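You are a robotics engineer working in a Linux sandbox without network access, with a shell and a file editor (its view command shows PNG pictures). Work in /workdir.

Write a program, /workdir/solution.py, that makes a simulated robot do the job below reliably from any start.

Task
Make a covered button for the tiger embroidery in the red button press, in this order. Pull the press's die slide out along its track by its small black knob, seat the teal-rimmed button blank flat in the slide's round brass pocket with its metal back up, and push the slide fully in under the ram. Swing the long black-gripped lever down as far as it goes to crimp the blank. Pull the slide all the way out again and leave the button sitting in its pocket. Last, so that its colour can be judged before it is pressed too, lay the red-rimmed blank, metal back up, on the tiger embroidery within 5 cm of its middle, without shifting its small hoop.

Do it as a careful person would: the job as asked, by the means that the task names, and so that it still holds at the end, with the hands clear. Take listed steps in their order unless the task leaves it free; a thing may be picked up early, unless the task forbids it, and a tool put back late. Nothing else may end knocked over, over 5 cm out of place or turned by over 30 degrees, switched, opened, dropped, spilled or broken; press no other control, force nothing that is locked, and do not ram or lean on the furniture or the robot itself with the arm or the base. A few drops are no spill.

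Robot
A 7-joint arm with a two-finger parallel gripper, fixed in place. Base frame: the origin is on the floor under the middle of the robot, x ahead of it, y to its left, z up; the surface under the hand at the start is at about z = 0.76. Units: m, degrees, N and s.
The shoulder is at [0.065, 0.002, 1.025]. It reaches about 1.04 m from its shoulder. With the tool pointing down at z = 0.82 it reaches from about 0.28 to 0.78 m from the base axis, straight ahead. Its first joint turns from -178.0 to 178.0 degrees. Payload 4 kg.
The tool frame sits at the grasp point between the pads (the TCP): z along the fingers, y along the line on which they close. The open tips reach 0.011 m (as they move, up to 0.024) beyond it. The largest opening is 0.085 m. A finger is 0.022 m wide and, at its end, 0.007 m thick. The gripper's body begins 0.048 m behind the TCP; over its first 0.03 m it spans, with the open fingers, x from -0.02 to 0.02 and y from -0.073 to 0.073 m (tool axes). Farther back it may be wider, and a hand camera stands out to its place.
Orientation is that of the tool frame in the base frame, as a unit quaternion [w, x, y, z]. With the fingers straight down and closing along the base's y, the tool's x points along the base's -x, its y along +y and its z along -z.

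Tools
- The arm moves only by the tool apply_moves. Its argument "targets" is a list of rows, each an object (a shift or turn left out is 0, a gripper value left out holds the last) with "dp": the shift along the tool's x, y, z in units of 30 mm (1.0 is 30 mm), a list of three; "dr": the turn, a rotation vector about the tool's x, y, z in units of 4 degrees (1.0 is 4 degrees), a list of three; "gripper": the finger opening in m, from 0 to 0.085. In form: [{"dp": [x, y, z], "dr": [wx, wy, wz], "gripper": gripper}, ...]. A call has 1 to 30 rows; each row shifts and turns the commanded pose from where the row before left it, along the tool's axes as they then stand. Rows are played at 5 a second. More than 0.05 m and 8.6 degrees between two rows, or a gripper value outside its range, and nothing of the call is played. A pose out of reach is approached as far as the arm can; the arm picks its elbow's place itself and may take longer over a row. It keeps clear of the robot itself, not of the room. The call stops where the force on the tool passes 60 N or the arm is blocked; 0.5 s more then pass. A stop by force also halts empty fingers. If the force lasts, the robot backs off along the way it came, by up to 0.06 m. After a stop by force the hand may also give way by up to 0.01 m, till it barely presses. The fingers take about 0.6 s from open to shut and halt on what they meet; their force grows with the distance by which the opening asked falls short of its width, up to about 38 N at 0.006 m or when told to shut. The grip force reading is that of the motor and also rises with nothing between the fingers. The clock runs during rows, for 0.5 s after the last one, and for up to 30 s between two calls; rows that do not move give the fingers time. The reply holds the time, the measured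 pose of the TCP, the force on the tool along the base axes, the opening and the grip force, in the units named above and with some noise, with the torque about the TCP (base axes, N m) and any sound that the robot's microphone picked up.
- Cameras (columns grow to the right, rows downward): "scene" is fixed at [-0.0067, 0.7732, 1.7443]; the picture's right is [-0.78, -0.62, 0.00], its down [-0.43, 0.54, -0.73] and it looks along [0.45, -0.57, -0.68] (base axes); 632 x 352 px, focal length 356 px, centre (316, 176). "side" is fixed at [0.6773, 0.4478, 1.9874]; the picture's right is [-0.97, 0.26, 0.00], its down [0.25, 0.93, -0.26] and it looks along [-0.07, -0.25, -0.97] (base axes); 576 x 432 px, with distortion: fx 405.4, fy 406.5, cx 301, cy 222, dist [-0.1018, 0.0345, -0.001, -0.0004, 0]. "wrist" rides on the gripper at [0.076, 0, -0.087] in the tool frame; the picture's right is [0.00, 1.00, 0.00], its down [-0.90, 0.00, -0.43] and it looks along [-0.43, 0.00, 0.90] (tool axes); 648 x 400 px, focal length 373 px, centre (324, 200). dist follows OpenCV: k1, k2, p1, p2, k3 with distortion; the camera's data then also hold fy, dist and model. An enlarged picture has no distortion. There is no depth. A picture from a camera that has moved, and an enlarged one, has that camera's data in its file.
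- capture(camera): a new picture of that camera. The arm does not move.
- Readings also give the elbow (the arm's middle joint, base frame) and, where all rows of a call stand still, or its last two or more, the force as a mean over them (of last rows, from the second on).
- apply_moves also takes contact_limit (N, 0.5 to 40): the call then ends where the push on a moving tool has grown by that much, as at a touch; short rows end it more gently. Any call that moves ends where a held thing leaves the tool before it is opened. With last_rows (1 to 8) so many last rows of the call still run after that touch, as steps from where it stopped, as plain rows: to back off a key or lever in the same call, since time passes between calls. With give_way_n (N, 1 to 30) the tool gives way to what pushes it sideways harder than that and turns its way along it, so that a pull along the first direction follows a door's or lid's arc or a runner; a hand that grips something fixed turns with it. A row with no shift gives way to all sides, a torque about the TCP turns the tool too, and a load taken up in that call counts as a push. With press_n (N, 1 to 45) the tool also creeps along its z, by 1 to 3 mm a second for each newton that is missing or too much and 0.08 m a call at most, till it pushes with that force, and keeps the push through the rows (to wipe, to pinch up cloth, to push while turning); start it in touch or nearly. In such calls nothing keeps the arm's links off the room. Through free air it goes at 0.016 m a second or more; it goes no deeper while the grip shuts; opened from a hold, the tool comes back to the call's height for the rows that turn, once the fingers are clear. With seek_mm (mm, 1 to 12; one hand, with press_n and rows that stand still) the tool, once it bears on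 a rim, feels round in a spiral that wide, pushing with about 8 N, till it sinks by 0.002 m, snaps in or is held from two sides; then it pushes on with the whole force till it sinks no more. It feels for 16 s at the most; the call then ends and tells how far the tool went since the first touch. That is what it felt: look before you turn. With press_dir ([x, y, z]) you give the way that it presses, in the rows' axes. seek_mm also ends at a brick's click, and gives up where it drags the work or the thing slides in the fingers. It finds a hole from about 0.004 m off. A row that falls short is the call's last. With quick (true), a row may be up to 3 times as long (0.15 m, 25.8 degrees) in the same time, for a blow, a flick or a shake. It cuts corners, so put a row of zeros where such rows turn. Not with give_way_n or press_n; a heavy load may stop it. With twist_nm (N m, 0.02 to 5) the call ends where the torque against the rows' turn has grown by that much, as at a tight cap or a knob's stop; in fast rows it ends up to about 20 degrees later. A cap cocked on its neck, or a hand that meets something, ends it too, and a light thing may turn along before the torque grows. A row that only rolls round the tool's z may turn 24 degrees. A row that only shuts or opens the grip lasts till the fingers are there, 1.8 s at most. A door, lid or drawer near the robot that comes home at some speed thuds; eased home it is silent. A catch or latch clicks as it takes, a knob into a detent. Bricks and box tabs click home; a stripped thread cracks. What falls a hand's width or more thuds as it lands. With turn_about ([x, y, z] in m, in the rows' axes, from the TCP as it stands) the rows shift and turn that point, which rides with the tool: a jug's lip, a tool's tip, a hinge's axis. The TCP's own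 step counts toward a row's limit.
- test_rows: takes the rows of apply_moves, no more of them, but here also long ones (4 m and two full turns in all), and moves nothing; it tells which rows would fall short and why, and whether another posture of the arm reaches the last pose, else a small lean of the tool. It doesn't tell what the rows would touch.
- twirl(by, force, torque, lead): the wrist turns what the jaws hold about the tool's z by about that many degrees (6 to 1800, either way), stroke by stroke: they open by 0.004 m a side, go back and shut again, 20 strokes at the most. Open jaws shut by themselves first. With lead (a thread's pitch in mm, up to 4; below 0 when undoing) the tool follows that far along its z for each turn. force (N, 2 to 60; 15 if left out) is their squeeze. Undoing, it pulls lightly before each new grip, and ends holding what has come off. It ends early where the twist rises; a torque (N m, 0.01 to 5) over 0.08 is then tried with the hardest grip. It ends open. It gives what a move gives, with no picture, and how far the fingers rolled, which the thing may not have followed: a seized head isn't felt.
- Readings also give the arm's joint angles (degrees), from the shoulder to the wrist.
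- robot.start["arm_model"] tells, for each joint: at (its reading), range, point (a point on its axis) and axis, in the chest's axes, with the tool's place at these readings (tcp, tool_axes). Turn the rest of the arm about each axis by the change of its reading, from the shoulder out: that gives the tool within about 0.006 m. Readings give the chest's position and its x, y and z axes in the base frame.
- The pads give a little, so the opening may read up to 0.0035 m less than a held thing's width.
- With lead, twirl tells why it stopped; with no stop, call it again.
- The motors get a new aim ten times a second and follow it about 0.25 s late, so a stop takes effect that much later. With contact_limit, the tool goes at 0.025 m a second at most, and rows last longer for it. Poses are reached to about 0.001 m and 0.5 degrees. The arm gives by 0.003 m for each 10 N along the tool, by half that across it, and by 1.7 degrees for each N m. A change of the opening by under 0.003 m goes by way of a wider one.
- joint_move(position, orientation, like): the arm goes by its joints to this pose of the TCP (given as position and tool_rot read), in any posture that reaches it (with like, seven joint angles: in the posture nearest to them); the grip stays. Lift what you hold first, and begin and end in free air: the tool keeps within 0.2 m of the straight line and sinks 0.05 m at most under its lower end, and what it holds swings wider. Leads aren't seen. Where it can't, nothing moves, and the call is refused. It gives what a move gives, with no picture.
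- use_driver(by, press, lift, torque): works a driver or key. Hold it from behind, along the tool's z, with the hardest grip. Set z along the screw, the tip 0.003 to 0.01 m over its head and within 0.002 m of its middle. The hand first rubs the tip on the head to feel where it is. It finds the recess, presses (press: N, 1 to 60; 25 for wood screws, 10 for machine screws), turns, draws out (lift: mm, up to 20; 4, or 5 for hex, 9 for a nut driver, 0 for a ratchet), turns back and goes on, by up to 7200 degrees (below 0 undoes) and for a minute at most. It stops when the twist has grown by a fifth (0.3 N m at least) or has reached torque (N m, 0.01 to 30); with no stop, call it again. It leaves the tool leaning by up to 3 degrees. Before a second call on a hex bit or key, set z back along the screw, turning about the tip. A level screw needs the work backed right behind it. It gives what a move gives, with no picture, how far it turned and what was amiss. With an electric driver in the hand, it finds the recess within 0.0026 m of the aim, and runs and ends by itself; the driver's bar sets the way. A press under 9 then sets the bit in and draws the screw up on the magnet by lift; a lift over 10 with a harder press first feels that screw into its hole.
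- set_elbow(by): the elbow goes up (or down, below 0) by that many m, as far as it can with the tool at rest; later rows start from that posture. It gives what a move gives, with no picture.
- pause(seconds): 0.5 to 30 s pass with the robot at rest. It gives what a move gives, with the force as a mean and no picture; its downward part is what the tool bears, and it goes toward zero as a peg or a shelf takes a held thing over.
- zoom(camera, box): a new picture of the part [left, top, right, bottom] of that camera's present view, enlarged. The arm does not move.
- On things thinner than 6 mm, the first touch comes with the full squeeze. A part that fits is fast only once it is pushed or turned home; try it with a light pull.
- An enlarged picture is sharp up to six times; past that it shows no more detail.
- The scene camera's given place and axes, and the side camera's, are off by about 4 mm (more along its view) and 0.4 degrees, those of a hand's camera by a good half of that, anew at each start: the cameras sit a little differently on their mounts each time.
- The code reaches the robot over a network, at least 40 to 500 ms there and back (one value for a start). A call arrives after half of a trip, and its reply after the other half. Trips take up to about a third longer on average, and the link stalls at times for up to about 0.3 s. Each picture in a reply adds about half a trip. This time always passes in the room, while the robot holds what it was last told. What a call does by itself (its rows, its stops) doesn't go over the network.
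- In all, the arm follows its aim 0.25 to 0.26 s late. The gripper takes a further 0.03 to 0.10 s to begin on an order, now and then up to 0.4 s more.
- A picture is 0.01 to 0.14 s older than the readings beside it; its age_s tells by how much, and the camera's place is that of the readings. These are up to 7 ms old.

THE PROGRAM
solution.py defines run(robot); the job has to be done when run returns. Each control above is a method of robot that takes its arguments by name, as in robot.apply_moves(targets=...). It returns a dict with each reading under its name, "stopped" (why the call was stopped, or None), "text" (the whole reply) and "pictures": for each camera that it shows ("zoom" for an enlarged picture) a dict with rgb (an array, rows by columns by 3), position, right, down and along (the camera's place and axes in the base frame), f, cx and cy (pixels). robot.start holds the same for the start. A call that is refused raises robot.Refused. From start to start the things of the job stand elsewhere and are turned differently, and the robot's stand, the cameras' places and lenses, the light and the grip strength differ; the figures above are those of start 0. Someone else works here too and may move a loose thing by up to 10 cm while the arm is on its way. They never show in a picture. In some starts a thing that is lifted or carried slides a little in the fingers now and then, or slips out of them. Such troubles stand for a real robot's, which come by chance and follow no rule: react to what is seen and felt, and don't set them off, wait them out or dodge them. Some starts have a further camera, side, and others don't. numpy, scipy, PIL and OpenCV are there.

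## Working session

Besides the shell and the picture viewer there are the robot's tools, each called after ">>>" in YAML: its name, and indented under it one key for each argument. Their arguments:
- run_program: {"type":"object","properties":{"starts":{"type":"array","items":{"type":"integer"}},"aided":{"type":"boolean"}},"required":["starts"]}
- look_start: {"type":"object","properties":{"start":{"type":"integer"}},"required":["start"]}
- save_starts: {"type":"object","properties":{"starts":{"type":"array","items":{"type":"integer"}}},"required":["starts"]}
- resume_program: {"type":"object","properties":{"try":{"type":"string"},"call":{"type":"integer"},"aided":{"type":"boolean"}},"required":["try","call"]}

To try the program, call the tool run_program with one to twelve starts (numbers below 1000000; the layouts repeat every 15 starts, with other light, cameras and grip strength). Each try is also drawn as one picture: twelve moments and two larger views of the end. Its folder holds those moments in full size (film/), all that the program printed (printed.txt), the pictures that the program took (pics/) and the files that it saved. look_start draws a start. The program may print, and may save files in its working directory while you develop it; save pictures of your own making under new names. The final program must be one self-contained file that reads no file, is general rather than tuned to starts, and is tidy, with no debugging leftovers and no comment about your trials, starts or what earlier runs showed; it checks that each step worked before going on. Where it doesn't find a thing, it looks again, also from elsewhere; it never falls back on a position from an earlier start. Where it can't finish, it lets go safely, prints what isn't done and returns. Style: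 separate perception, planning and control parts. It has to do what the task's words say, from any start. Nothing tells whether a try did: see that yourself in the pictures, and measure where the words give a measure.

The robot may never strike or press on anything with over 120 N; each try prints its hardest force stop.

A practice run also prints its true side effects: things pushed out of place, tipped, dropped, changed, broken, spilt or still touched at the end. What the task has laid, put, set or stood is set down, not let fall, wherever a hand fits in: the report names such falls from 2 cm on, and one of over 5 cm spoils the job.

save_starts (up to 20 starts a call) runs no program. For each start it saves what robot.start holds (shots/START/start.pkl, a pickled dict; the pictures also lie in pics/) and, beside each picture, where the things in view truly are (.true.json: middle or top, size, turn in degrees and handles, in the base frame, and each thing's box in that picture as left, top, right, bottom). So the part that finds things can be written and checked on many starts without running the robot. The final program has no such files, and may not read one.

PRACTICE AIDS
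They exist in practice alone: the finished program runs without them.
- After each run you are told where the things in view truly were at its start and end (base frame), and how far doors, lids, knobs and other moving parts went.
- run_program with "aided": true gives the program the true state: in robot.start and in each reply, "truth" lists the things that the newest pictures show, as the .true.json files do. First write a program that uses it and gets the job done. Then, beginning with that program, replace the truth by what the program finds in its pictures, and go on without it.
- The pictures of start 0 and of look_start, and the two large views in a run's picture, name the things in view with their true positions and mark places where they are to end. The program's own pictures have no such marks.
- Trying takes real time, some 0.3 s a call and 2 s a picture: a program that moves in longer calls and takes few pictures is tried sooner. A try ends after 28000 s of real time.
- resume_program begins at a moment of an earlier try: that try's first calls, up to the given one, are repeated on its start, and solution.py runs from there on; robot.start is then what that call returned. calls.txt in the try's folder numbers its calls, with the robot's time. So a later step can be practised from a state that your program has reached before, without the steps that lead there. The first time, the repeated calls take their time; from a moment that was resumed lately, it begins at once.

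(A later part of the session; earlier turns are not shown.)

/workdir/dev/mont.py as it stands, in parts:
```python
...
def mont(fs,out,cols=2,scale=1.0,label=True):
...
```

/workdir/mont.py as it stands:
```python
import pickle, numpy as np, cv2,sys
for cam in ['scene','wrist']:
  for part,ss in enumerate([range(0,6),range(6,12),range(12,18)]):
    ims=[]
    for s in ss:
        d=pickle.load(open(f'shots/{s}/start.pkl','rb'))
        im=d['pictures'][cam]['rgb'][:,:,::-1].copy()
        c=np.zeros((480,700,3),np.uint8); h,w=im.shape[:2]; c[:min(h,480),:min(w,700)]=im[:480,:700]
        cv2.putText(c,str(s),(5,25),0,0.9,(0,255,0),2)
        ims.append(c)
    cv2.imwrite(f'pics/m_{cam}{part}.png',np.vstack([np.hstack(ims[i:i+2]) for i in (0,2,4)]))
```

>>> run_program:
  starts: [100,101,102,103,104,105,106,107,108,109,110,111]

```text
start 100: the program ran to its end; ended at 298 s after 151 calls; force stops 0; side effects: none; picture: runs/035_start100/film.png
truly, at the start (base frame, m): die slide middle [0.799, -0.14, 0.78], slid to 0.0 (shut 0.0, open 0.08); button blank middle [0.332, -0.119, 0.767], turned 79.0 degrees; press die top [0.81, -0.14, 0.784], turned -90.0 degrees; press lever middle [0.837, -0.174, 0.984], turned to -0.0 degrees (shut 0.0, open 90.0); button blank middle [0.324, 0.165, 0.767], turned 104.0 degrees; tiger embroidery hoop middle [0.533, 0.398, 0.767], turned -4.0 degrees; floss cone middle [0.515, 0.03, 0.824], turned -90.0 degrees; practice hoop middle [0.54, 0.202, 0.765], turned -70.0 degrees
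truly, at the end (base frame, m): die slide middle [0.719, -0.14, 0.78], slid to 0.0797 (shut 0.0, open 0.08); button blank middle [0.729, -0.14, 0.793], turned -160.0 degrees; press die top [0.73, -0.14, 0.784], turned -90.0 degrees; press lever middle [0.837, -0.174, 0.984], turned to -0.0 degrees (shut 0.0, open 90.0); button blank middle [0.549, 0.382, 0.779], turned 10.0 degrees; tiger embroidery hoop middle [0.533, 0.398, 0.767], turned -4.0 degrees; parked thread middle [0.499, 0.38, 0.776]; parked thread middle [0.512, 0.34, 0.771]; parked thread middle [0.496, 0.376, 0.773]; parked thread middle [0.488, 0.38, 0.773]; parked thread middle [0.485, 0.383, 0.773]; parked thread middle [0.488, 0.396, 0.772]; linen cloth middle [0.499, 0.373, 0.764]; parked thread middle [0.579, 0.358, 0.772]; parked thread middle [0.582, 0.36, 0.772]; parked thread middle [0.582, 0.362, 0.772]
truly, parts that move: die slide slides from 0 (shut) to 80 (open) mm: 0 at the start, 0 to 80 on the way, 79.7 at the end; press lever turns from 0 (shut) to 90 (open) degrees: -0 at the start, -0 to 84.6 on the way, -0 at the end; winder chuck turns from 0 (shut) to 360 (open) degrees: 0 at the start, 0 to 0 on the way, 0 at the end; practice hoop screw turns from -360 (shut) to 0 (open) degrees: 0 at the start, 0 to 0 on the way, 0 at the end; winder crank turns from 0 (shut) to 360 (open) degrees: 0 at the start, 0 to 0 on the way, 0 at the end; hoop thumb screw turns from -360 (shut) to 360 (open) degrees: -0 at the start, -0 to -0 on the way, -0 at the end; press ram slides from -1 (shut) to 31 (open) mm: 0 at the start, 0 to 28.2 on the way, 0 at the end; bobbin box lid turns from 0 (shut) to 100 (open) degrees: -0 at the start, -0 to -0 on the way, -0 at the end
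Done: find the press.
Done: pull the slide out.
Done: seat the teal blank in the pocket.
Done: push the slide in.
Done: crimp the blank.
Done: pull the slide out again.
Done: lay the red blank on the embroidery.

start 101: the program ran to its end; ended at 277 s after 147 calls; force stops 0; side effects: none; picture: runs/035_start101/film.png
truly, at the start (base frame, m): die slide middle [0.799, -0.19, 0.78], slid to 0.0 (shut 0.0, open 0.08); button blank middle [0.361, -0.117, 0.767], turned -6.0 degrees; press die top [0.81, -0.19, 0.784], turned -90.0 degrees; press lever middle [0.837, -0.224, 0.984], turned to -0.0 degrees (shut 0.0, open 90.0); button blank middle [0.307, 0.118, 0.767], turned -28.0 degrees; tiger embroidery hoop middle [0.614, 0.551, 0.767], turned -90.0 degrees; winder crank middle [0.484, -0.23, 0.823], turned to 0.0 degrees (shut 0.0, open 360.0); winder chuck middle [0.515, -0.13, 0.806], turned to 0.0 degrees (shut 0.0, open 360.0)
truly, at the end (base frame, m): die slide middle [0.719, -0.19, 0.78], slid to 0.08 (shut 0.0, open 0.08); button blank middle [0.73, -0.19, 0.793], turned -117.0 degrees; press die top [0.73, -0.19, 0.784], turned -90.0 degrees; press lever middle [0.837, -0.224, 0.984], turned to -0.0 degrees (shut 0.0, open 90.0); button blank middle [0.599, 0.532, 0.779], turned -78.0 degrees; tiger embroidery hoop middle [0.614, 0.551, 0.767], turned -90.0 degrees; parked thread middle [0.579, 0.5, 0.772]; parked thread middle [0.577, 0.503, 0.772]; parked thread middle [0.581, 0.5, 0.772]; parked thread middle [0.645, 0.531, 0.772]; parked thread middle [0.644, 0.517, 0.77]; parked thread middle [0.594, 0.584, 0.776]; parked thread middle [0.656, 0.509, 0.769]; parked thread middle [0.554, 0.568, 0.771];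 parked thread middle [0.589, 0.587, 0.773]; parked thread middle [0.657, 0.557, 0.772]
truly, parts that move: die slide slides from 0 (shut) to 80 (open) mm: 0 at the start, 0 to 80 on the way, 80 at the end; press lever turns from 0 (shut) to 90 (open) degrees: -0 at the start, -0 to 84.6 on the way, -0 at the end; winder crank turns from 0 (shut) to 360 (open) degrees: 0 at the start, 0 to 0 on the way, 0 at the end; winder chuck turns from 0 (shut) to 360 (open) degrees: 0 at the start, 0 to 0 on the way, 0 at the end; press ram slides from -1 (shut) to 31 (open) mm: 0 at the start, 0 to 28.2 on the way, 0 at the end; bobbin box lid turns from 0 (shut) to 100 (open) degrees: -0 at the start, -0 to -0 on the way, -0 at the end; practice hoop screw turns from -360 (shut) to 0 (open) degrees: 0 at the start, 0 to 0 on the way, 0 at the end
Done: find the press.
Done: pull the slide out.
Done: seat the teal blank in the pocket.
Done: push the slide in.
Done: crimp the blank.
Done: pull the slide out again.
Setback (lay the red blank on the embroidery): the red blank is no longer where it was.
Done: lay the red blank on the embroidery.

start 102: the program ran to its end; ended at 273 s after 146 calls; force stops 0; side effects: none; picture: runs/035_start102/film.png
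truly, at the start (base frame, m): die slide middle [0.799, -0.14, 0.78], slid to 0.0 (shut 0.0, open 0.08); button blank middle [0.271, -0.037, 0.767], turned -136.0 degrees; press die top [0.81, -0.14, 0.784], turned -90.0 degrees; press lever middle [0.837, -0.174, 0.984], turned to -0.0 degrees (shut 0.0, open 90.0); button blank middle [0.382, 0.188, 0.767], turned 10.0 degrees; tiger embroidery hoop middle [0.56, 0.431, 0.767], turned -132.0 degrees; floss cone middle [0.515, 0.03, 0.824], turned -90.0 degrees; practice hoop middle [0.54, 0.202, 0.765], turned -70.0 degrees
truly, at the end (base frame, m): die slide middle [0.719, -0.14, 0.78], slid to 0.08 (shut 0.0, open 0.08); button blank middle [0.729, -0.141, 0.793], turned 47.0 degrees; press die top [0.73, -0.14, 0.784], turned -90.0 degrees; press lever middle [0.837, -0.174, 0.984], turned to -0.0 degrees (shut 0.0, open 90.0); button blank middle [0.539, 0.423, 0.779], turned -145.0 degrees; tiger embroidery hoop middle [0.56, 0.431, 0.767], turned -132.0 degrees; parked thread middle [0.569, 0.394, 0.772]; parked thread middle [0.56, 0.385, 0.77]; parked thread middle [0.563, 0.372, 0.769]; parked thread middle [0.5, 0.416, 0.772]; parked thread middle [0.501, 0.415, 0.772]; parked thread middle [0.501, 0.42, 0.772]; parked thread middle [0.597, 0.407, 0.774]; parked thread middle [0.597, 0.408, 0.773]; parked thread middle [0.567, 0.469, 0.776]; parked thread middle [0.565, 0.474, 0.773]
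truly, parts that move: die slide slides from 0 (shut) to 80 (open) mm: 0 at the start, 0 to 80 on the way, 80 at the end; press lever turns from 0 (shut) to 90 (open) degrees: -0 at the start, -0 to 84.5 on the way, -0 at the end; press ram slides from -1 (shut) to 31 (open) mm: 0 at the start, 0 to 28.2 on the way, 0 at the end; winder chuck turns from 0 (shut) to 360 (open) degrees: 0 at the start, 0 to 0 on the way, 0 at the end; winder crank turns from 0 (shut) to 360 (open) degrees: 0 at the start, 0 to 0 on the way, 0 at the end; bobbin box lid turns from 0 (shut) to 100 (open) degrees: -0 at the start, -0 to -0 on the way, -0 at the end; hoop thumb screw turns from -360 (shut) to 360 (open) degrees: -0 at the start, -0 to -0 on the way, -0 at the end; needle tin lid turns from 0 (shut) to 120 (open) degrees: -0 at the start, -0 to -0 on the way, -0 at the end
Done: find the press.
Done: pull the slide out.
Done: seat the teal blank in the pocket.
Done: push the slide in.
Done: crimp the blank.
Done: pull the slide out again.
Done: lay the red blank on the embroidery.

start 103: the program ran to its end; ended at 253 s after 145 calls; force stops 0; side effects: none; picture: runs/035_start103/film.png
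truly, at the start (base frame, m): die slide middle [0.849, 0.01, 0.78], slid to 0.0 (shut 0.0, open 0.08); button blank middle [0.36, 0.03, 0.767], turned -46.0 degrees; press die top [0.86, 0.01, 0.784], turned -90.0 degrees; press lever middle [0.887, -0.024, 0.984], turned to -0.0 degrees (shut 0.0, open 90.0); button blank middle [0.369, 0.284, 0.767], turned -68.0 degrees; tiger embroidery hoop middle [0.529, 0.604, 0.767], turned -170.0 degrees; winder crank middle [0.534, -0.03, 0.823], turned to 0.0 degrees (shut 0.0, open 360.0); winder chuck middle [0.565, 0.07, 0.806], turned to 0.0 degrees (shut 0.0, open 360.0)
truly, at the end (base frame, m): die slide middle [0.769, 0.01, 0.78], slid to 0.08 (shut 0.0, open 0.08); button blank middle [0.781, 0.009, 0.793], turned 172.0 degrees; press die top [0.78, 0.01, 0.784], turned -90.0 degrees; press lever middle [0.887, -0.024, 0.984], turned to -0.0 degrees (shut 0.0, open 90.0); button blank middle [0.508, 0.614, 0.779], turned 145.0 degrees; tiger embroidery hoop middle [0.529, 0.604, 0.767], turned -170.0 degrees; parked thread middle [0.515, 0.569, 0.772]; parked thread middle [0.545, 0.563, 0.774]; parked thread middle [0.544, 0.563, 0.773]; parked thread middle [0.501, 0.568, 0.77]; parked thread middle [0.495, 0.555, 0.769]; hoop thumb screw middle [0.563, 0.552, 0.769], turned to -0.0 degrees (shut -360.0, open 360.0); parked thread middle [0.558, 0.63, 0.776]; parked thread middle [0.573, 0.617, 0.772]; parked thread middle [0.473, 0.629, 0.772]; parked thread middle [0.473, 0.627, 0.772]
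truly, parts that move: die slide slides from 0 (shut) to 80 (open) mm: 0 at the start, 0 to 80 on the way, 80 at the end; press lever turns from 0 (shut) to 90 (open) degrees: -0 at the start, -0 to 84.5 on the way, -0 at the end; winder crank turns from 0 (shut) to 360 (open) degrees: 0 at the start, 0 to 0 on the way, 0 at the end; winder chuck turns from 0 (shut) to 360 (open) degrees: 0 at the start, 0 to 0 on the way, 0 at the end; press ram slides from -1 (shut) to 31 (open) mm: 0 at the start, 0 to 28.1 on the way, 0 at the end; bobbin box lid turns from 0 (shut) to 100 (open) degrees: -0 at the start, -0 to -0 on the way, -0 at the end; hoop thumb screw turns from -360 (shut) to 360 (open) degrees: -0 at the start, -0 to -0 on the way, -0 at the end
Done: find the press.
Done: pull the slide out.
Done: seat the teal blank in the pocket.
Done: push the slide in.
Done: crimp the blank.
Done: pull the slide out again.
Done: lay the red blank on the embroidery.

start 104: the program ran to its end; ended at 243 s after 155 calls; force stops 0; side effects: none; picture: runs/035_start104/film.png
truly, at the start (base frame, m): die slide middle [0.502, -0.699, 0.78], slid to 0.0 (shut 0.0, open 0.08); button blank middle [0.155, -0.319, 0.767], turned 166.0 degrees; press die top [0.509, -0.707, 0.784], turned -135.0 degrees; press lever middle [0.504, -0.75, 0.984], turned to -0.0 degrees (shut 0.0, open 90.0); button blank middle [0.388, -0.106, 0.767], turned -27.0 degrees; tiger embroidery hoop middle [0.769, 0.166, 0.767], turned -139.0 degrees; winder crank middle [0.25, -0.505, 0.823], turned to 0.0 degrees (shut 0.0, open 360.0); winder chuck middle [0.343, -0.456, 0.806], turned to 0.0 degrees (shut 0.0, open 360.0); floss cone middle [0.421, -0.378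, 0.824], turned -135.0 degrees
truly, at the end (base frame, m): die slide middle [0.445, -0.643, 0.78], slid to 0.0796 (shut 0.0, open 0.08); button blank middle [0.452, -0.65, 0.793], turned 3.0 degrees; press die top [0.453, -0.651, 0.784], turned -135.0 degrees; press lever middle [0.504, -0.75, 0.984], turned to -0.0 degrees (shut 0.0, open 90.0); button blank middle [0.75, 0.168, 0.779], turned -146.0 degrees; tiger embroidery hoop middle [0.769, 0.166, 0.767], turned -139.0 degrees; parked thread middle [0.708, 0.158, 0.772]; parked thread middle [0.709, 0.156, 0.772]; parked thread middle [0.709, 0.161, 0.772]; parked thread middle [0.774, 0.128, 0.772]; parked thread middle [0.763, 0.12, 0.77]; parked thread middle [0.765, 0.106, 0.769]; parked thread middle [0.802, 0.138, 0.772]; parked thread middle [0.802, 0.138, 0.771]; parked thread middle [0.779, 0.207, 0.773]; parked thread middle [0.742, 0.221, 0.771]
truly, parts that move: die slide slides from 0 (shut) to 80 (open) mm: 0 at the start, 0 to 80 on the way, 79.6 at the end; press lever turns from 0 (shut) to 90 (open) degrees: -0 at the start, -0 to 84.5 on the way, -0 at the end; winder crank turns from 0 (shut) to 360 (open) degrees: 0 at the start, 0 to 0 on the way, 0 at the end; winder chuck turns from 0 (shut) to 360 (open) degrees: 0 at the start, 0 to 0 on the way, 0 at the end; press ram slides from -1 (shut) to 31 (open) mm: 0 at the start, 0 to 28.2 on the way, 0 at the end; bobbin box lid turns from 0 (shut) to 100 (open) degrees: -0 at the start, -0 to -0 on the way, -0 at the end
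Done: find the press.
Done: pull the slide out.
Done: seat the teal blank in the pocket.
Done: push the slide in.
Done: crimp the blank.
Done: pull the slide out again.
Done: lay the red blank on the embroidery.

start 105: the program ran to its end; ended at 297 s after 166 calls; force stops 0; side effects: none; picture: runs/035_start105/film.png
truly, at the start (base frame, m): die slide middle [0.849, 0.01, 0.78], slid to 0.0 (shut 0.0, open 0.08); button blank middle [0.306, 0.126, 0.767], turned 133.0 degrees; press die top [0.86, 0.01, 0.784], turned -90.0 degrees; press lever middle [0.887, -0.024, 0.984], turned to -0.0 degrees (shut 0.0, open 90.0); button blank middle [0.365, 0.408, 0.767], turned 71.0 degrees; tiger embroidery hoop middle [0.613, 0.565, 0.767], turned 10.0 degrees; winder crank middle [0.534, -0.03, 0.823], turned to 0.0 degrees (shut 0.0, open 360.0); winder chuck middle [0.565, 0.07, 0.806], turned to 0.0 degrees (shut 0.0, open 360.0)
truly, at the end (base frame, m): die slide middle [0.769, 0.01, 0.78], slid to 0.08 (shut 0.0, open 0.08); button blank middle [0.781, 0.01, 0.793], turned 150.0 degrees; press die top [0.78, 0.01, 0.784], turned -90.0 degrees; press lever middle [0.887, -0.024, 0.984], turned to -0.0 degrees (shut 0.0, open 90.0); button blank middle [0.628, 0.556, 0.779], turned -84.0 degrees; tiger embroidery hoop middle [0.613, 0.565, 0.767], turned 10.0 degrees; parked thread middle [0.584, 0.54, 0.776]; parked thread middle [0.583, 0.535, 0.773]; parked thread middle [0.573, 0.537, 0.773]; parked thread middle [0.57, 0.539, 0.773]; parked thread middle [0.569, 0.553, 0.772]; linen cloth middle [0.586, 0.532, 0.764]; parked thread middle [0.667, 0.537, 0.772]; parked thread middle [0.669, 0.539, 0.772]; parked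 thread middle [0.669, 0.541, 0.772]; parked thread middle [0.6, 0.606, 0.772]
truly, parts that move: die slide slides from 0 (shut) to 80 (open) mm: 0 at the start, 0 to 80 on the way, 80 at the end; press lever turns from 0 (shut) to 90 (open) degrees: -0 at the start, -0 to 84.5 on the way, -0 at the end; winder crank turns from 0 (shut) to 360 (open) degrees: 0 at the start, 0 to 0 on the way, 0 at the end; winder chuck turns from 0 (shut) to 360 (open) degrees: 0 at the start, 0 to 0 on the way, 0 at the end; press ram slides from -1 (shut) to 31 (open) mm: 0 at the start, 0 to 28.2 on the way, 0 at the end; practice hoop screw turns from -360 (shut) to 0 (open) degrees: 0 at the start, 0 to 0 on the way, 0 at the end; needle tin lid turns from 0 (shut) to 120 (open) degrees: -0 at the start, -0 to -0 on the way, -0 at the end
Done: find the press.
Done: pull the slide out.
Setback (seat the teal blank in the pocket): the arm was stopped (stopped in row 15: the held thing left the tool; the commanded pose is now the measured one).
Done: seat the teal blank in the pocket.
Done: push the slide in.
Done: crimp the blank.
Done: pull the slide out again.
Done: lay the red blank on the embroidery.

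start 106: the program ran to its end; ended at 305 s after 144 calls; force stops 0; side effects: none; picture: runs/035_start106/film.png
truly, at the start (base frame, m): die slide middle [0.799, -0.19, 0.78], slid to 0.0 (shut 0.0, open 0.08); button blank middle [0.354, -0.164, 0.767], turned -90.0 degrees; press die top [0.81, -0.19, 0.784], turned -90.0 degrees; press lever middle [0.837, -0.224, 0.984], turned to -0.0 degrees (shut 0.0, open 90.0); button blank middle [0.394, 0.126, 0.767], turned -161.0 degrees; tiger embroidery hoop middle [0.614, 0.551, 0.767], turned -90.0 degrees; winder crank middle [0.484, -0.23, 0.823], turned to 0.0 degrees (shut 0.0, open 360.0); winder chuck middle [0.515, -0.13, 0.806], turned to 0.0 degrees (shut 0.0, open 360.0)
truly, at the end (base frame, m): die slide middle [0.719, -0.19, 0.78], slid to 0.08 (shut 0.0, open 0.08); button blank middle [0.73, -0.189, 0.793], turned 154.0 degrees; press die top [0.73, -0.19, 0.784], turned -90.0 degrees; press lever middle [0.837, -0.224, 0.984], turned to -0.0 degrees (shut 0.0, open 90.0); button blank middle [0.598, 0.53, 0.779], turned -31.0 degrees; tiger embroidery hoop middle [0.614, 0.551, 0.767], turned -90.0 degrees; parked thread middle [0.579, 0.5, 0.772]; parked thread middle [0.577, 0.503, 0.772]; parked thread middle [0.581, 0.5, 0.772]; parked thread middle [0.645, 0.531, 0.772]; parked thread middle [0.644, 0.517, 0.77]; parked thread middle [0.656, 0.509, 0.769]; parked thread middle [0.594, 0.584, 0.776]; parked thread middle [0.657, 0.558, 0.772]; parked thread middle [0.554, 0.568, 0.771]; parked thread middle [0.657, 0.558, 0.771]
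truly, parts that move: die slide slides from 0 (shut) to 80 (open) mm: 0 at the start, 0 to 80 on the way, 80 at the end; press lever turns from 0 (shut) to 90 (open) degrees: -0 at the start, -0 to 84.5 on the way, -0 at the end; winder crank turns from 0 (shut) to 360 (open) degrees: 0 at the start, 0 to 0 on the way, 0 at the end; winder chuck turns from 0 (shut) to 360 (open) degrees: 0 at the start, 0 to 0 on the way, 0 at the end; press ram slides from -1 (shut) to 31 (open) mm: 0 at the start, 0 to 28.1 on the way, 0 at the end; bobbin box lid turns from 0 (shut) to 100 (open) degrees: -0 at the start, -0 to -0 on the way, -0 at the end; needle tin lid turns from 0 (shut) to 120 (open) degrees: -0 at the start, -0 to -0 on the way, -0 at the end
Done: find the press.
Done: pull the slide out.
Done: seat the teal blank in the pocket.
Done: push the slide in.
Done: crimp the blank.
Done: pull the slide out again.
Done: lay the red blank on the embroidery.

start 107: the program ran to its end; ended at 270 s after 146 calls; force stops 0; side effects: none; picture: runs/035_start107/film.png
truly, at the start (base frame, m): die slide middle [0.849, 0.01, 0.78], slid to 0.0 (shut 0.0, open 0.08); button blank middle [0.338, 0.043, 0.767], turned -32.0 degrees; press die top [0.86, 0.01, 0.784], turned -90.0 degrees; press lever middle [0.887, -0.024, 0.984], turned to -0.0 degrees (shut 0.0, open 90.0); button blank middle [0.342, 0.348, 0.767], turned 7.0 degrees; tiger embroidery hoop middle [0.563, 0.591, 0.767], turned 91.0 degrees
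truly, at the end (base frame, m): die slide middle [0.769, 0.01, 0.78], slid to 0.08 (shut 0.0, open 0.08); button blank middle [0.78, 0.01, 0.793], turned 172.0 degrees; press die top [0.78, 0.01, 0.784], turned -90.0 degrees; press lever middle [0.887, -0.024, 0.984], turned to -0.0 degrees (shut 0.0, open 90.0); button blank middle [0.572, 0.608, 0.779], turned -127.0 degrees; tiger embroidery hoop middle [0.563, 0.591, 0.767], turned 91.0 degrees; parked thread middle [0.584, 0.558, 0.776]; parked thread middle [0.568, 0.546, 0.772]; parked thread middle [0.582, 0.545, 0.773]; parked thread middle [0.585, 0.547, 0.773]; parked thread middle [0.588, 0.556, 0.773]; parked thread middle [0.521, 0.581, 0.773]; parked thread middle [0.52, 0.581, 0.772]; hoop thumb screw middle [0.506, 0.566, 0.769], turned to -0.0 degrees (shut -360.0, open 360.0); linen cloth middle [0.591, 0.559, 0.764]; parked thread middle [0.531, 0.611, 0.772]
truly, parts that move: die slide slides from 0 (shut) to 80 (open) mm: 0 at the start, 0 to 80 on the way, 80 at the end; press lever turns from 0 (shut) to 90 (open) degrees: -0 at the start, -0 to 84.5 on the way, -0 at the end; press ram slides from -1 (shut) to 31 (open) mm: 0 at the start, 0 to 28.2 on the way, 0 at the end; winder chuck turns from 0 (shut) to 360 (open) degrees: 0 at the start, 0 to 0 on the way, 0 at the end; winder crank turns from 0 (shut) to 360 (open) degrees: 0 at the start, 0 to 0 on the way, 0 at the end; bobbin box lid turns from 0 (shut) to 100 (open) degrees: -0 at the start, -0 to -0 on the way, -0 at the end; hoop thumb screw turns from -360 (shut) to 360 (open) degrees: -0 at the start, -0 to -0 on the way, -0 at the end
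Done: find the press.
Done: pull the slide out.
Done: seat the teal blank in the pocket.
Done: push the slide in.
Done: crimp the blank.
Done: pull the slide out again.
Done: lay the red blank on the embroidery.

start 108: the program ran to its end; ended at 294 s after 158 calls; force stops 0; side effects: none; picture: runs/035_start108/film.png
truly, at the start (base frame, m): die slide middle [0.466, -0.735, 0.78], slid to 0.0 (shut 0.0, open 0.08); button blank middle [0.14, -0.305, 0.767], turned 88.0 degrees; press die top [0.474, -0.742, 0.784], turned -135.0 degrees; press lever middle [0.469, -0.785, 0.984], turned to -0.0 degrees (shut 0.0, open 90.0); button blank middle [0.322, -0.309, 0.767], turned -68.0 degrees; tiger embroidery hoop middle [0.687, 0.019, 0.767], turned 12.0 degrees; floss cone middle [0.385, -0.414, 0.824], turned -135.0 degrees; practice hoop middle [0.524, -0.31, 0.765], turned -115.0 degrees; winder chuck middle [0.308, -0.491, 0.806], turned to 0.0 degrees (shut 0.0, open 360.0); practice hoop screw middle [0.594, -0.35, 0.765], turned to 0.0 degrees (shut -360.0, open 0.0)
truly, at the end (base frame, m): die slide middle [0.41, -0.678, 0.78], slid to 0.08 (shut 0.0, open 0.08); button blank middle [0.417, -0.685, 0.793], turned -126.0 degrees; press die top [0.417, -0.686, 0.784], turned -135.0 degrees; press lever middle [0.469, -0.785, 0.984], turned to -0.0 degrees (shut 0.0, open 90.0); button blank middle [0.708, 0.012, 0.779], turned 77.0 degrees; tiger embroidery hoop middle [0.687, 0.019, 0.767], turned 12.0 degrees; parked thread middle [0.645, -0.009, 0.773]; parked thread middle [0.658, -0.013, 0.773]; parked thread middle [0.648, -0.01, 0.772]; parked thread middle [0.644, 0.004, 0.772]; parked thread middle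 [0.684, -0.043, 0.771]; linen cloth middle [0.661, -0.015, 0.764]; parked thread middle [0.672, 0.059, 0.772]; parked thread middle [0.672, 0.059, 0.771]; parked thread middle [0.701, 0.053, 0.772]; hoop thumb screw middle [0.652, 0.069, 0.769], turned to 0.0 degrees (shut -360.0, open 360.0)
truly, parts that move: die slide slides from 0 (shut) to 80 (open) mm: 0 at the start, 0 to 80 on the way, 80 at the end; press lever turns from 0 (shut) to 90 (open) degrees: -0 at the start, -0 to 84.5 on the way, -0 at the end; winder chuck turns from 0 (shut) to 360 (open) degrees: 0 at the start, 0 to 0 on the way, 0 at the end; practice hoop screw turns from -360 (shut) to 0 (open) degrees: 0 at the start, 0 to 0 on the way, 0 at the end; press ram slides from -1 (shut) to 31 (open) mm: 0 at the start, 0 to 28.1 on the way, 0 at the end; winder crank turns from 0 (shut) to 360 (open) degrees: 0 at the start, 0 to 0 on the way, 0 at the end; bobbin box lid turns from 0 (shut) to 100 (open) degrees: -0 at the start, -0 to -0 on the way, -0 at the end; hoop thumb screw turns from -360 (shut) to 360 (open) degrees: 0 at the start, 0 to 0 on the way, 0 at the end
Done: find the press.
Done: pull the slide out.
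Setback (seat the teal blank in the pocket): the teal blank is no longer where it was.
Done: seat the teal blank in the pocket.
Done: push the slide in.
Done: crimp the blank.
Done: pull the slide out again.
Done: lay the red blank on the embroidery.

start 109: the program ran to its end; ended at 251 s after 159 calls; force stops 0; side effects: none; picture: runs/035_start109/film.png
truly, at the start (base frame, m): die slide middle [0.799, -0.14, 0.78], slid to 0.0 (shut 0.0, open 0.08); button blank middle [0.314, -0.012, 0.767], turned 82.0 degrees; press die top [0.81, -0.14, 0.784], turned -90.0 degrees; press lever middle [0.837, -0.174, 0.984], turned to -0.0 degrees (shut 0.0, open 90.0); button blank middle [0.368, 0.261, 0.767], turned -75.0 degrees; tiger embroidery hoop middle [0.538, 0.439, 0.767], turned 5.0 degrees; winder crank middle [0.484, -0.18, 0.823], turned to 0.0 degrees (shut 0.0, open 360.0); winder chuck middle [0.515, -0.08, 0.806], turned to 0.0 degrees (shut 0.0, open 360.0); floss cone middle [0.515, 0.03, 0.824], turned -90.0 degrees
truly, at the end (base frame, m): die slide middle [0.719, -0.14, 0.78], slid to 0.08 (shut 0.0, open 0.08); button blank middle [0.73, -0.14, 0.793], turned -4.0 degrees; press die top [0.73, -0.14, 0.784], turned -90.0 degrees; press lever middle [0.837, -0.174, 0.984], turned to -0.0 degrees (shut 0.0, open 90.0); button blank middle [0.555, 0.426, 0.779], turned 137.0 degrees; tiger embroidery hoop middle [0.538, 0.439, 0.767], turned 5.0 degrees; parked thread middle [0.506, 0.416, 0.776]; parked thread middle [0.505, 0.411, 0.773]; parked thread middle [0.526, 0.378, 0.771]; parked thread middle [0.49, 0.423, 0.775]; parked thread middle [0.495, 0.415, 0.772]; parked thread middle [0.493, 0.431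, 0.772]; linen cloth middle [0.507, 0.409, 0.764]; parked thread middle [0.588, 0.407, 0.772]; parked thread middle [0.591, 0.409, 0.772]; parked thread middle [0.591, 0.411, 0.772]
truly, parts that move: die slide slides from 0 (shut) to 80 (open) mm: 0 at the start, 0 to 80 on the way, 80 at the end; press lever turns from 0 (shut) to 90 (open) degrees: -0 at the start, -0 to 84.6 on the way, -0 at the end; winder crank turns from 0 (shut) to 360 (open) degrees: 0 at the start, 0 to 0 on the way, 0 at the end; winder chuck turns from 0 (shut) to 360 (open) degrees: 0 at the start, 0 to 0 on the way, 0 at the end; press ram slides from -1 (shut) to 31 (open) mm: 0 at the start, 0 to 28.2 on the way, 0 at the end; bobbin box lid turns from 0 (shut) to 100 (open) degrees: -0 at the start, -0 to -0 on the way, -0 at the end; practice hoop screw turns from -360 (shut) to 0 (open) degrees: 0 at the start, 0 to 0 on the way, 0 at the end
Done: find the press.
Done: pull the slide out.
Setback (seat the teal blank in the pocket): the fingers missed the teal blank.
Done: seat the teal blank in the pocket.
Done: push the slide in.
Done: crimp the blank.
Done: pull the slide out again.
Done: lay the red blank on the embroidery.

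start 110: the program ran to its end; ended at 339 s after 211 calls; force stops 0; side effects: none; picture: runs/035_start110/film.png
truly, at the start (base frame, m): die slide middle [0.849, 0.01, 0.78], slid to 0.0 (shut 0.0, open 0.08); button blank middle [0.507, 0.059, 0.767], turned 66.0 degrees; press die top [0.86, 0.01, 0.784], turned -90.0 degrees; press lever middle [0.887, -0.024, 0.984], turned to -0.0 degrees (shut 0.0, open 90.0); button blank middle [0.357, 0.324, 0.767], turned -7.0 degrees; tiger embroidery hoop middle [0.528, 0.566, 0.767], turned -16.0 degrees; winder crank middle [0.534, -0.03, 0.823], turned to 0.0 degrees (shut 0.0, open 360.0)
truly, at the end (base frame, m): die slide middle [0.769, 0.01, 0.78], slid to 0.08 (shut 0.0, open 0.08); button blank middle [0.779, 0.01, 0.793], turned 65.0 degrees; press die top [0.78, 0.01, 0.784], turned -90.0 degrees; press lever middle [0.887, -0.024, 0.984], turned to -0.0 degrees (shut 0.0, open 90.0); button blank middle [0.541, 0.547, 0.779], turned -4.0 degrees; tiger embroidery hoop middle [0.528, 0.566, 0.767], turned -16.0 degrees; parked thread middle [0.49, 0.556, 0.776]; parked thread middle [0.495, 0.513, 0.771]; parked thread middle [0.487, 0.552, 0.773]; parked thread middle [0.479, 0.558, 0.772]; parked thread middle [0.478, 0.561, 0.773]; parked thread middle [0.564, 0.518, 0.772]; parked thread middle [0.567, 0.519, 0.772]; parked thread middle [0.568, 0.52, 0.772]; parked thread middle [0.483, 0.575, 0.772]; linen cloth middle [0.489, 0.548, 0.764]
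truly, parts that move: die slide slides from 0 (shut) to 80 (open) mm: 0 at the start, 0 to 80 on the way, 80 at the end; press lever turns from 0 (shut) to 90 (open) degrees: -0 at the start, -0 to 84.5 on the way, -0 at the end; winder crank turns from 0 (shut) to 360 (open) degrees: 0 at the start, 0 to 0 on the way, 0 at the end; winder chuck turns from 0 (shut) to 360 (open) degrees: 0 at the start, 0 to 0 on the way, 0 at the end; press ram slides from -1 (shut) to 31 (open) mm: 0 at the start, 0 to 28.2 on the way, 0 at the end; bobbin box lid turns from 0 (shut) to 100 (open) degrees: -0 at the start, -0 to -0 on the way, -0 at the end; hoop thumb screw turns from -360 (shut) to 360 (open) degrees: -0 at the start, -0 to -0 on the way, 0 at the end
Done: find the press.
Done: pull the slide out.
Done: seat the teal blank in the pocket.
Done: push the slide in.
Done: crimp the blank.
Done: pull the slide out again.
Setback (lay the red blank on the embroidery): the fingers missed the red blank.
Setback (lay the red blank on the embroidery): the arm was stopped (stopped in row 17: the held thing left the tool; the commanded pose is now the measured one).
Done: lay the red blank on the embroidery.

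start 111: the program ran to its end; ended at 273 s after 144 calls; force stops 0; side effects: none; picture: runs/035_start111/film.png
truly, at the start (base frame, m): die slide middle [0.849, -0.09, 0.78], slid to 0.0 (shut 0.0, open 0.08); button blank middle [0.361, 0.039, 0.767], turned -89.0 degrees; press die top [0.86, -0.09, 0.784], turned -90.0 degrees; press lever middle [0.887, -0.124, 0.984], turned to -0.0 degrees (shut 0.0, open 90.0); button blank middle [0.372, 0.329, 0.767], turned -1.0 degrees; tiger embroidery hoop middle [0.57, 0.492, 0.767], turned 156.0 degrees; floss cone middle [0.565, 0.08, 0.824], turned -90.0 degrees
truly, at the end (base frame, m): die slide middle [0.769, -0.09, 0.78], slid to 0.08 (shut 0.0, open 0.08); button blank middle [0.779, -0.09, 0.793], turned 135.0 degrees; press die top [0.78, -0.09, 0.784], turned -90.0 degrees; press lever middle [0.887, -0.124, 0.984], turned to -0.0 degrees (shut 0.0, open 90.0); button blank middle [0.558, 0.508, 0.779], turned -154.0 degrees; tiger embroidery hoop middle [0.57, 0.492, 0.767], turned 156.0 degrees; parked thread middle [0.538, 0.472, 0.772]; parked thread middle [0.526, 0.478, 0.77]; parked thread middle [0.559, 0.45, 0.773]; parked thread middle [0.56, 0.45, 0.773]; parked thread middle [0.537, 0.544, 0.772]; parked thread middle [0.537, 0.543, 0.772]; parked thread middle [0.541, 0.545, 0.772]; parked thread middle [0.608, 0.497, 0.776]; hoop thumb screw middle [0.569, 0.43, 0.769], turned to 0.0 degrees (shut -360.0, open 360.0); parked thread middle [0.612, 0.5, 0.773]
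truly, parts that move: die slide slides from 0 (shut) to 80 (open) mm: 0 at the start, 0 to 80 on the way, 80 at the end; press lever turns from 0 (shut) to 90 (open) degrees: -0 at the start, -0 to 84.5 on the way, -0 at the end; press ram slides from -1 (shut) to 31 (open) mm: 0 at the start, 0 to 28.1 on the way, 0 at the end; winder chuck turns from 0 (shut) to 360 (open) degrees: 0 at the start, 0 to 0 on the way, 0 at the end; winder crank turns from 0 (shut) to 360 (open) degrees: 0 at the start, 0 to 0 on the way, 0 at the end; bobbin box lid turns from 0 (shut) to 100 (open) degrees: -0 at the start, -0 to -0 on the way, -0 at the end; practice hoop screw turns from -360 (shut) to 0 (open) degrees: 0 at the start, 0 to 0 on the way, 0 at the end; hoop thumb screw turns from -360 (shut) to 360 (open) degrees: 0 at the start, 0 to 0 on the way, 0 at the end
Done: find the press.
Done: pull the slide out.
Done: seat the teal blank in the pocket.
Done: push the slide in.
Done: crimp the blank.
Done: pull the slide out again.
Done: lay the red blank on the embroidery.
```

View /workdir/runs/035_start110/film.png

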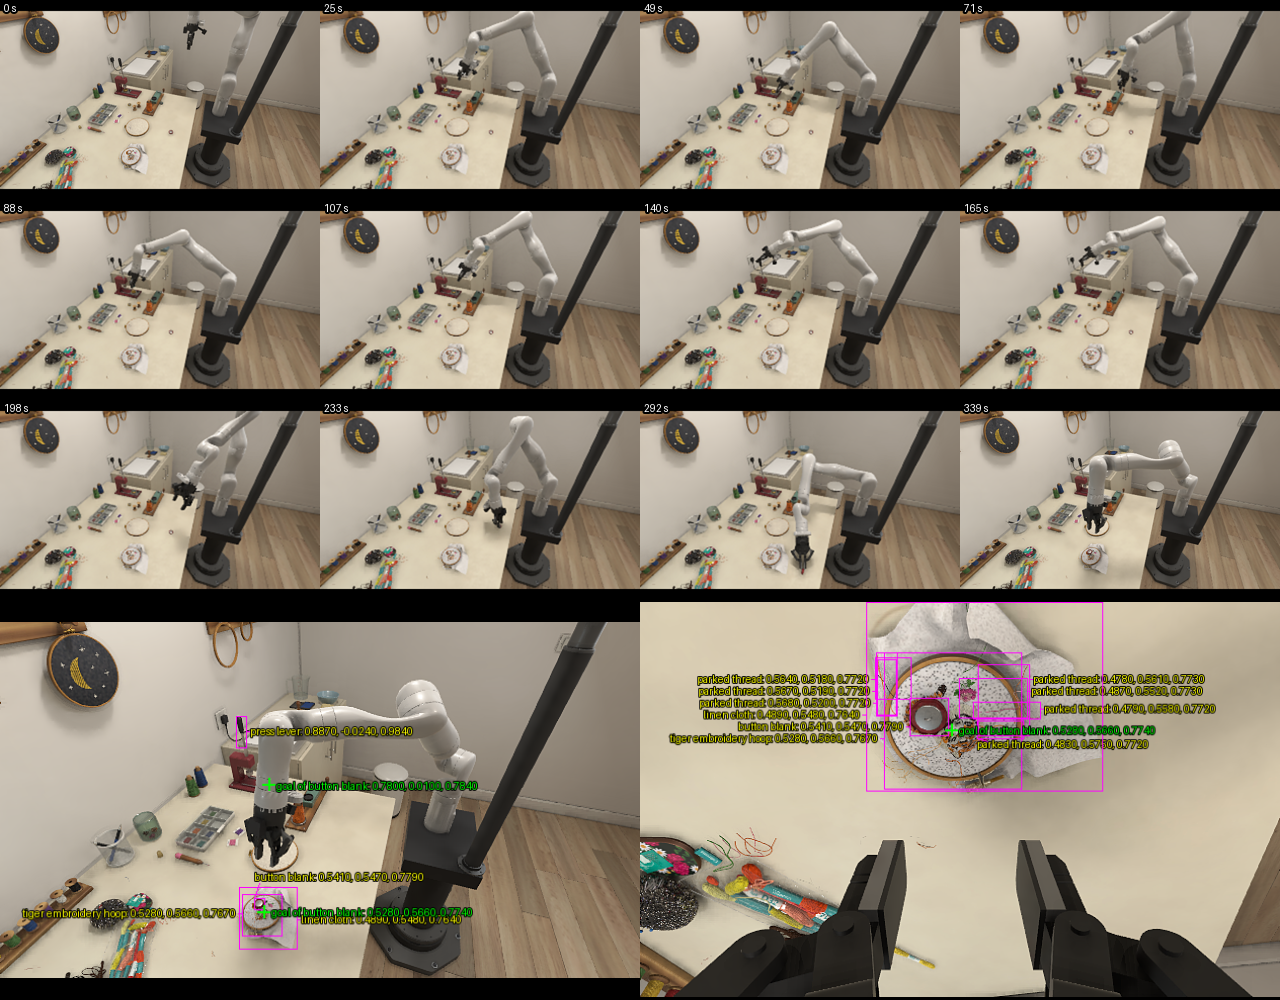

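```bash
cd /workdir && cp solution.py dev/v035.py; ls runs/035_start109 runs/035_start109/film; ls runs/035_start109/pics | grep png | tr '\n' ' '; echo; sed -n 28,50p runs/035_start109/calls.txt | cut -c1-200; cat dev/pic.py dev/mont.py
```

```text
runs/035_start109:
calls.txt
film
film.png
pics
printed.txt
solution.py

runs/035_start109/film:
00_0s.png
01_16s.png
02_37s.png
03_54s.png
04_73s.png
05_95s.png
06_110s.png
07_131s.png
08_159s.png
09_187s.png
10_222s.png
11_251s.png
000_scene.png 000_side.png 000_wrist.png 003_wrist.png 006_wrist.png 007_zoom.png 010_wrist.png 011_zoom.png 015_wrist.png 017_wrist.png 020_wrist.png 022_wrist.png 039_wrist.png 043_wrist.png 044_zoom.png 047_zoom.png 059_wrist.png 060_zoom.png 062_wrist.png 063_zoom.png 067_zoom.png 075_zoom.png 080_wrist.png 081_zoom.png 083_zoom.png 085_zoom.png 092_zoom.png 112_wrist.png 152_wrist.png 153_zoom.png 158_wrist.png 159_zoom.png 163_zoom.png 171_zoom.png 175_wrist.png 177_zoom.png 179_zoom.png 181_zoom.png 186_zoom.png 188_wrist.png 
28 51.9 s apply_moves
29 54.4 s apply_moves
30 54.5 s capture
31 55.7 s apply_moves
32 61.7 s apply_moves
33 61.8 s capture
34 62.1 s zoom
35 63.3 s apply_moves
36 66.5 s apply_moves
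37 66.5 s zoom
38 67.5 s apply_moves
39 69.4 s apply_moves
40 71.0 s apply_moves
41 72.5 s apply_moves
42 73.5 s apply_moves
43 76.3 s apply_moves
44 77.5 s apply_moves
45 80.0 s apply_moves
46 80.1 s capture
47 80.4 s zoom
48 83.1 s apply_moves
49 83.2 s capture
50 83.5 s zoom
import sys,glob,re
# list picture files in order with the call numbers of the log
run=sys.argv[1]
calls=[int(l.split()[0]) for l in open(run+'/log.txt') if re.match(r'\s*\d+\s+[\d.]+ (capture|zoom)',l)]
pics=sorted(f for f in glob.glob(run+'/pics/*.png') if '/000_' not in f)
m=dict(zip(calls,pics))
print(' '.join(m[int(n)] for n in sys.argv[2:]))
import cv2,numpy as np,sys
def mont(fs,out,cols=2,scale=1.0,label=True):
    ims=[]
    for f in fs:
        im=cv2.imread(f) if isinstance(f,str) else f
        if scale!=1: im=cv2.resize(im,None,fx=scale,fy=scale,interpolation=cv2.INTER_AREA)
        im=im.copy()
        if label and isinstance(f,str): cv2.putText(im,f.split('/')[-1][:-4],(3,14),0,0.45,(0,255,0),1)
        ims.append(im)
    H=max(i.shape[0] for i in ims); W=max(i.shape[1] for i in ims)
    rows=(len(ims)+cols-1)//cols
    c=np.zeros((H*rows,W*cols,3),np.uint8)
    for n,im in enumerate(ims): c[n//cols*H:n//cols*H+im.shape[0],n%cols*W:n%cols*W+im.shape[1]]=im
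    cv2.imwrite(out,c)
if __name__=='__main__':
    mont(sys.argv[3:],'pics/a.png',int(sys.argv[1]),float(sys.argv[2]))
```

```bash
cd /workdir && R=runs/035_start109/pics; S=runs/035_start110/pics; ls $S | grep png | tr '\n' ' '; python3 dev/mont.py 3 0.6 $R/043_wrist.png $R/044_zoom.png $R/047_zoom.png $R/059_wrist.png $R/060_zoom.png $R/062_wrist.png $R/063_zoom.png $R/067_zoom.png $R/075_zoom.png; cat $R/047_zoom.json; echo; cat $R/067_zoom.json
```

```text
000_scene.png 000_side.png 000_wrist.png 003_wrist.png 005_wrist.png 006_zoom.png 009_wrist.png 010_zoom.png 014_wrist.png 016_wrist.png 019_wrist.png 021_wrist.png 036_wrist.png 040_wrist.png 041_zoom.png 046_zoom.png 057_zoom.png 062_wrist.png 063_zoom.png 065_zoom.png 067_zoom.png 073_zoom.png 090_wrist.png 135_wrist.png 136_zoom.png 140_wrist.png 141_zoom.png 144_zoom.png 159_wrist.png 160_zoom.png 162_wrist.png 163_zoom.png 166_zoom.png 176_zoom.png 185_wrist.png 186_zoom.png 187_zoom.png 188_zoom.png 191_wrist.png 192_zoom.png 193_zoom.png 194_zoom.png 212_wrist.png 213_zoom.png 218_zoom.png 226_zoom.png 229_wrist.png 232_zoom.png 234_zoom.png 236_zoom.png 243_zoom.png 245_wrist.png {"position": [0.3785, -0.0866, 0.8948], "right": [-0.7664, -0.6423, -0.001], "down": [-0.4879, 0.5812, 0.6513], "along": [-0.4178, 0.4996, -0.7589], "f": 1064.1, "cx": 328.3, "cy": 245.7, "age_s": 0.024}
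{"position": [0.3707, -0.1292, 0.895], "right": [-0.9851, 0.1718, 0.007], "down": [0.1349, 0.7469, 0.6511], "along": [0.1066, 0.6423, -0.759], "f": 1057.4, "cx": 333.9, "cy": 249.6, "age_s": 0.026}
```

View /workdir/pics/a.png

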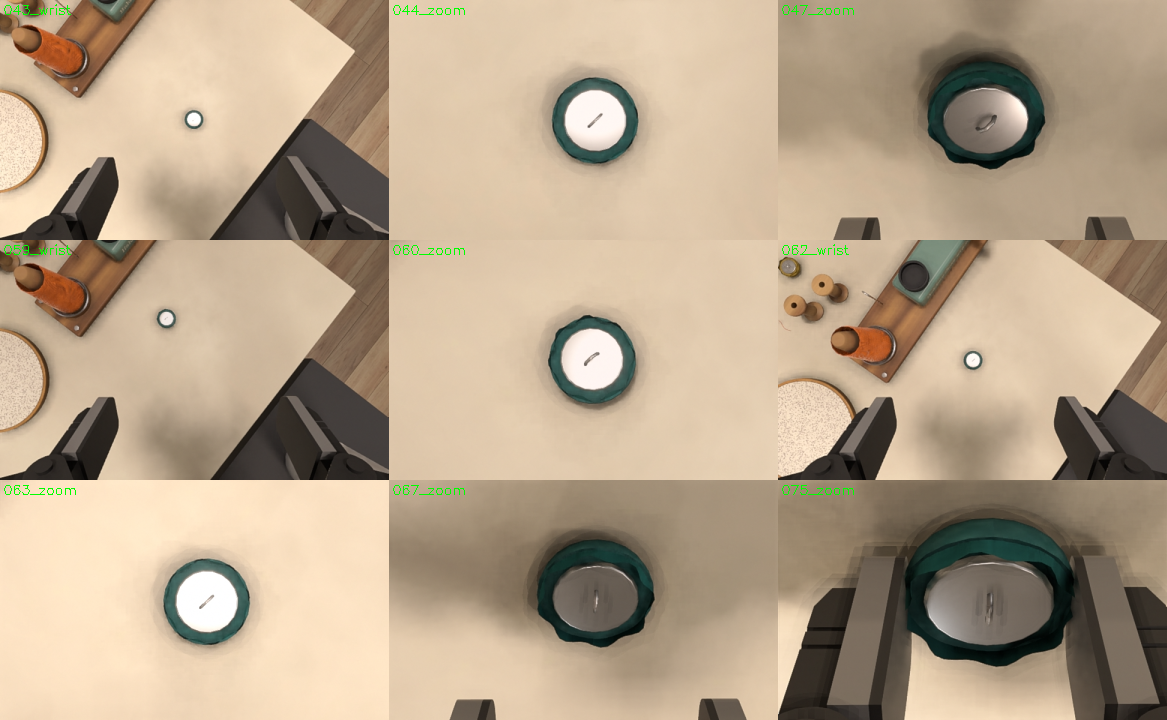

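```bash
cd /workdir && S=runs/035_start110/pics; python3 dev/mont.py 4 0.48 $S/140_wrist.png $S/144_zoom.png $S/159_wrist.png $S/176_zoom.png $S/185_wrist.png $S/186_zoom.png $S/187_zoom.png $S/188_zoom.png $S/191_wrist.png $S/192_zoom.png $S/193_zoom.png $S/194_zoom.png $S/212_wrist.png $S/213_zoom.png $S/226_zoom.png $S/243_zoom.png
```

```text
(no output)
```

View /workdir/pics/a.png

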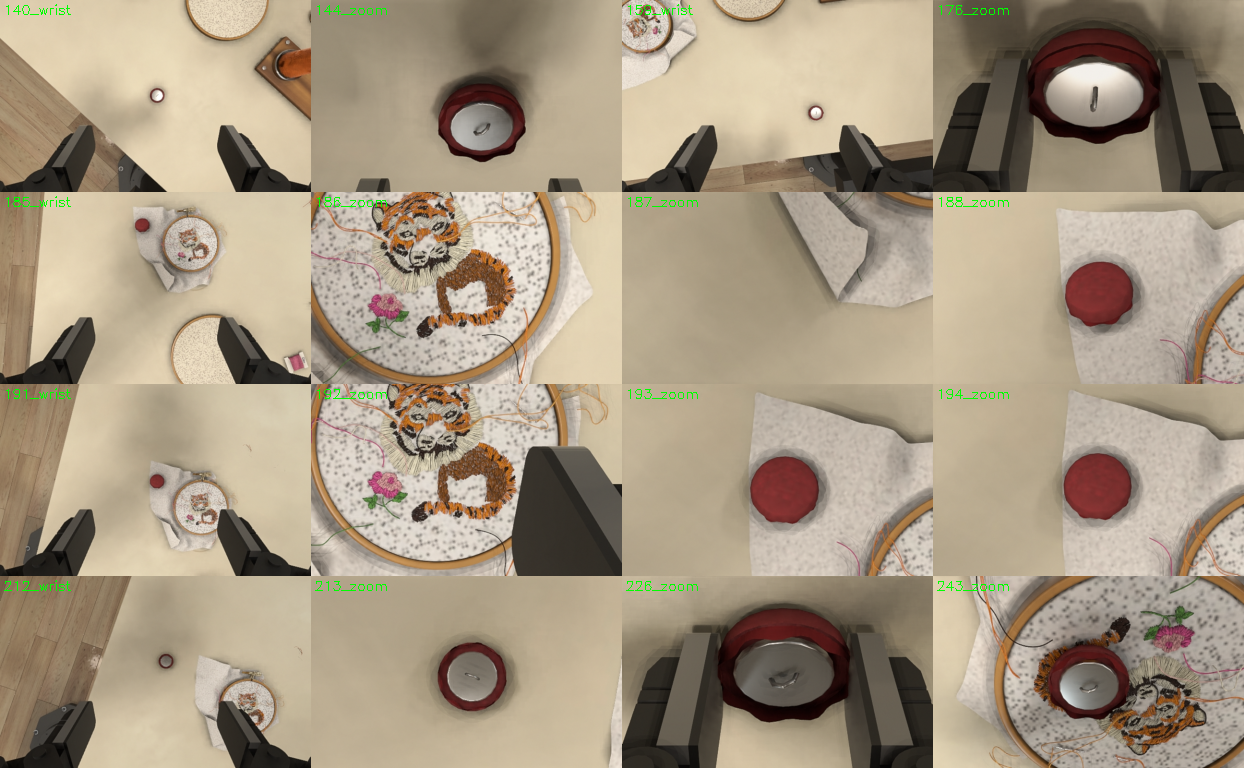

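```bash
cd /workdir && cat > dev/ends.py <<'E'
# close-ups of the finished button and the laid blank for each run given
import sys,glob,json,cv2,numpy as np
sys.path.insert(0,'dev'); from mont import mont
ims=[]
for run in sys.argv[1:]:
    zs=sorted(glob.glob(run+'/pics/*_zoom.png'))
    def teal(f):
        im=cv2.imread(f).astype(float); h,w=im.shape[:2]; c=im[h//5:-h//5,w//3:-w//3]
        return ((c[...,1]>1.5*c[...,2]+3)&(c[...,0]>1.2*c[...,2])).mean()>0.03
    t=[f for f in zs if teal(f)][-1]
    for f in (t,zs[-1]):
        im=cv2.imread(f); h,w=im.shape[:2]; im=cv2.resize(im[:,w//2-h//2:w//2+h//2],(200,200),interpolation=cv2.INTER_AREA)
        cv2.putText(im,run.split('start')[-1],(3,14),0,0.5,(0,255,0),1); ims.append(im)
mont(ims,'pics/a.png',6)
E
python3 dev/ends.py runs/035_start*
```

```text
(no output)
```

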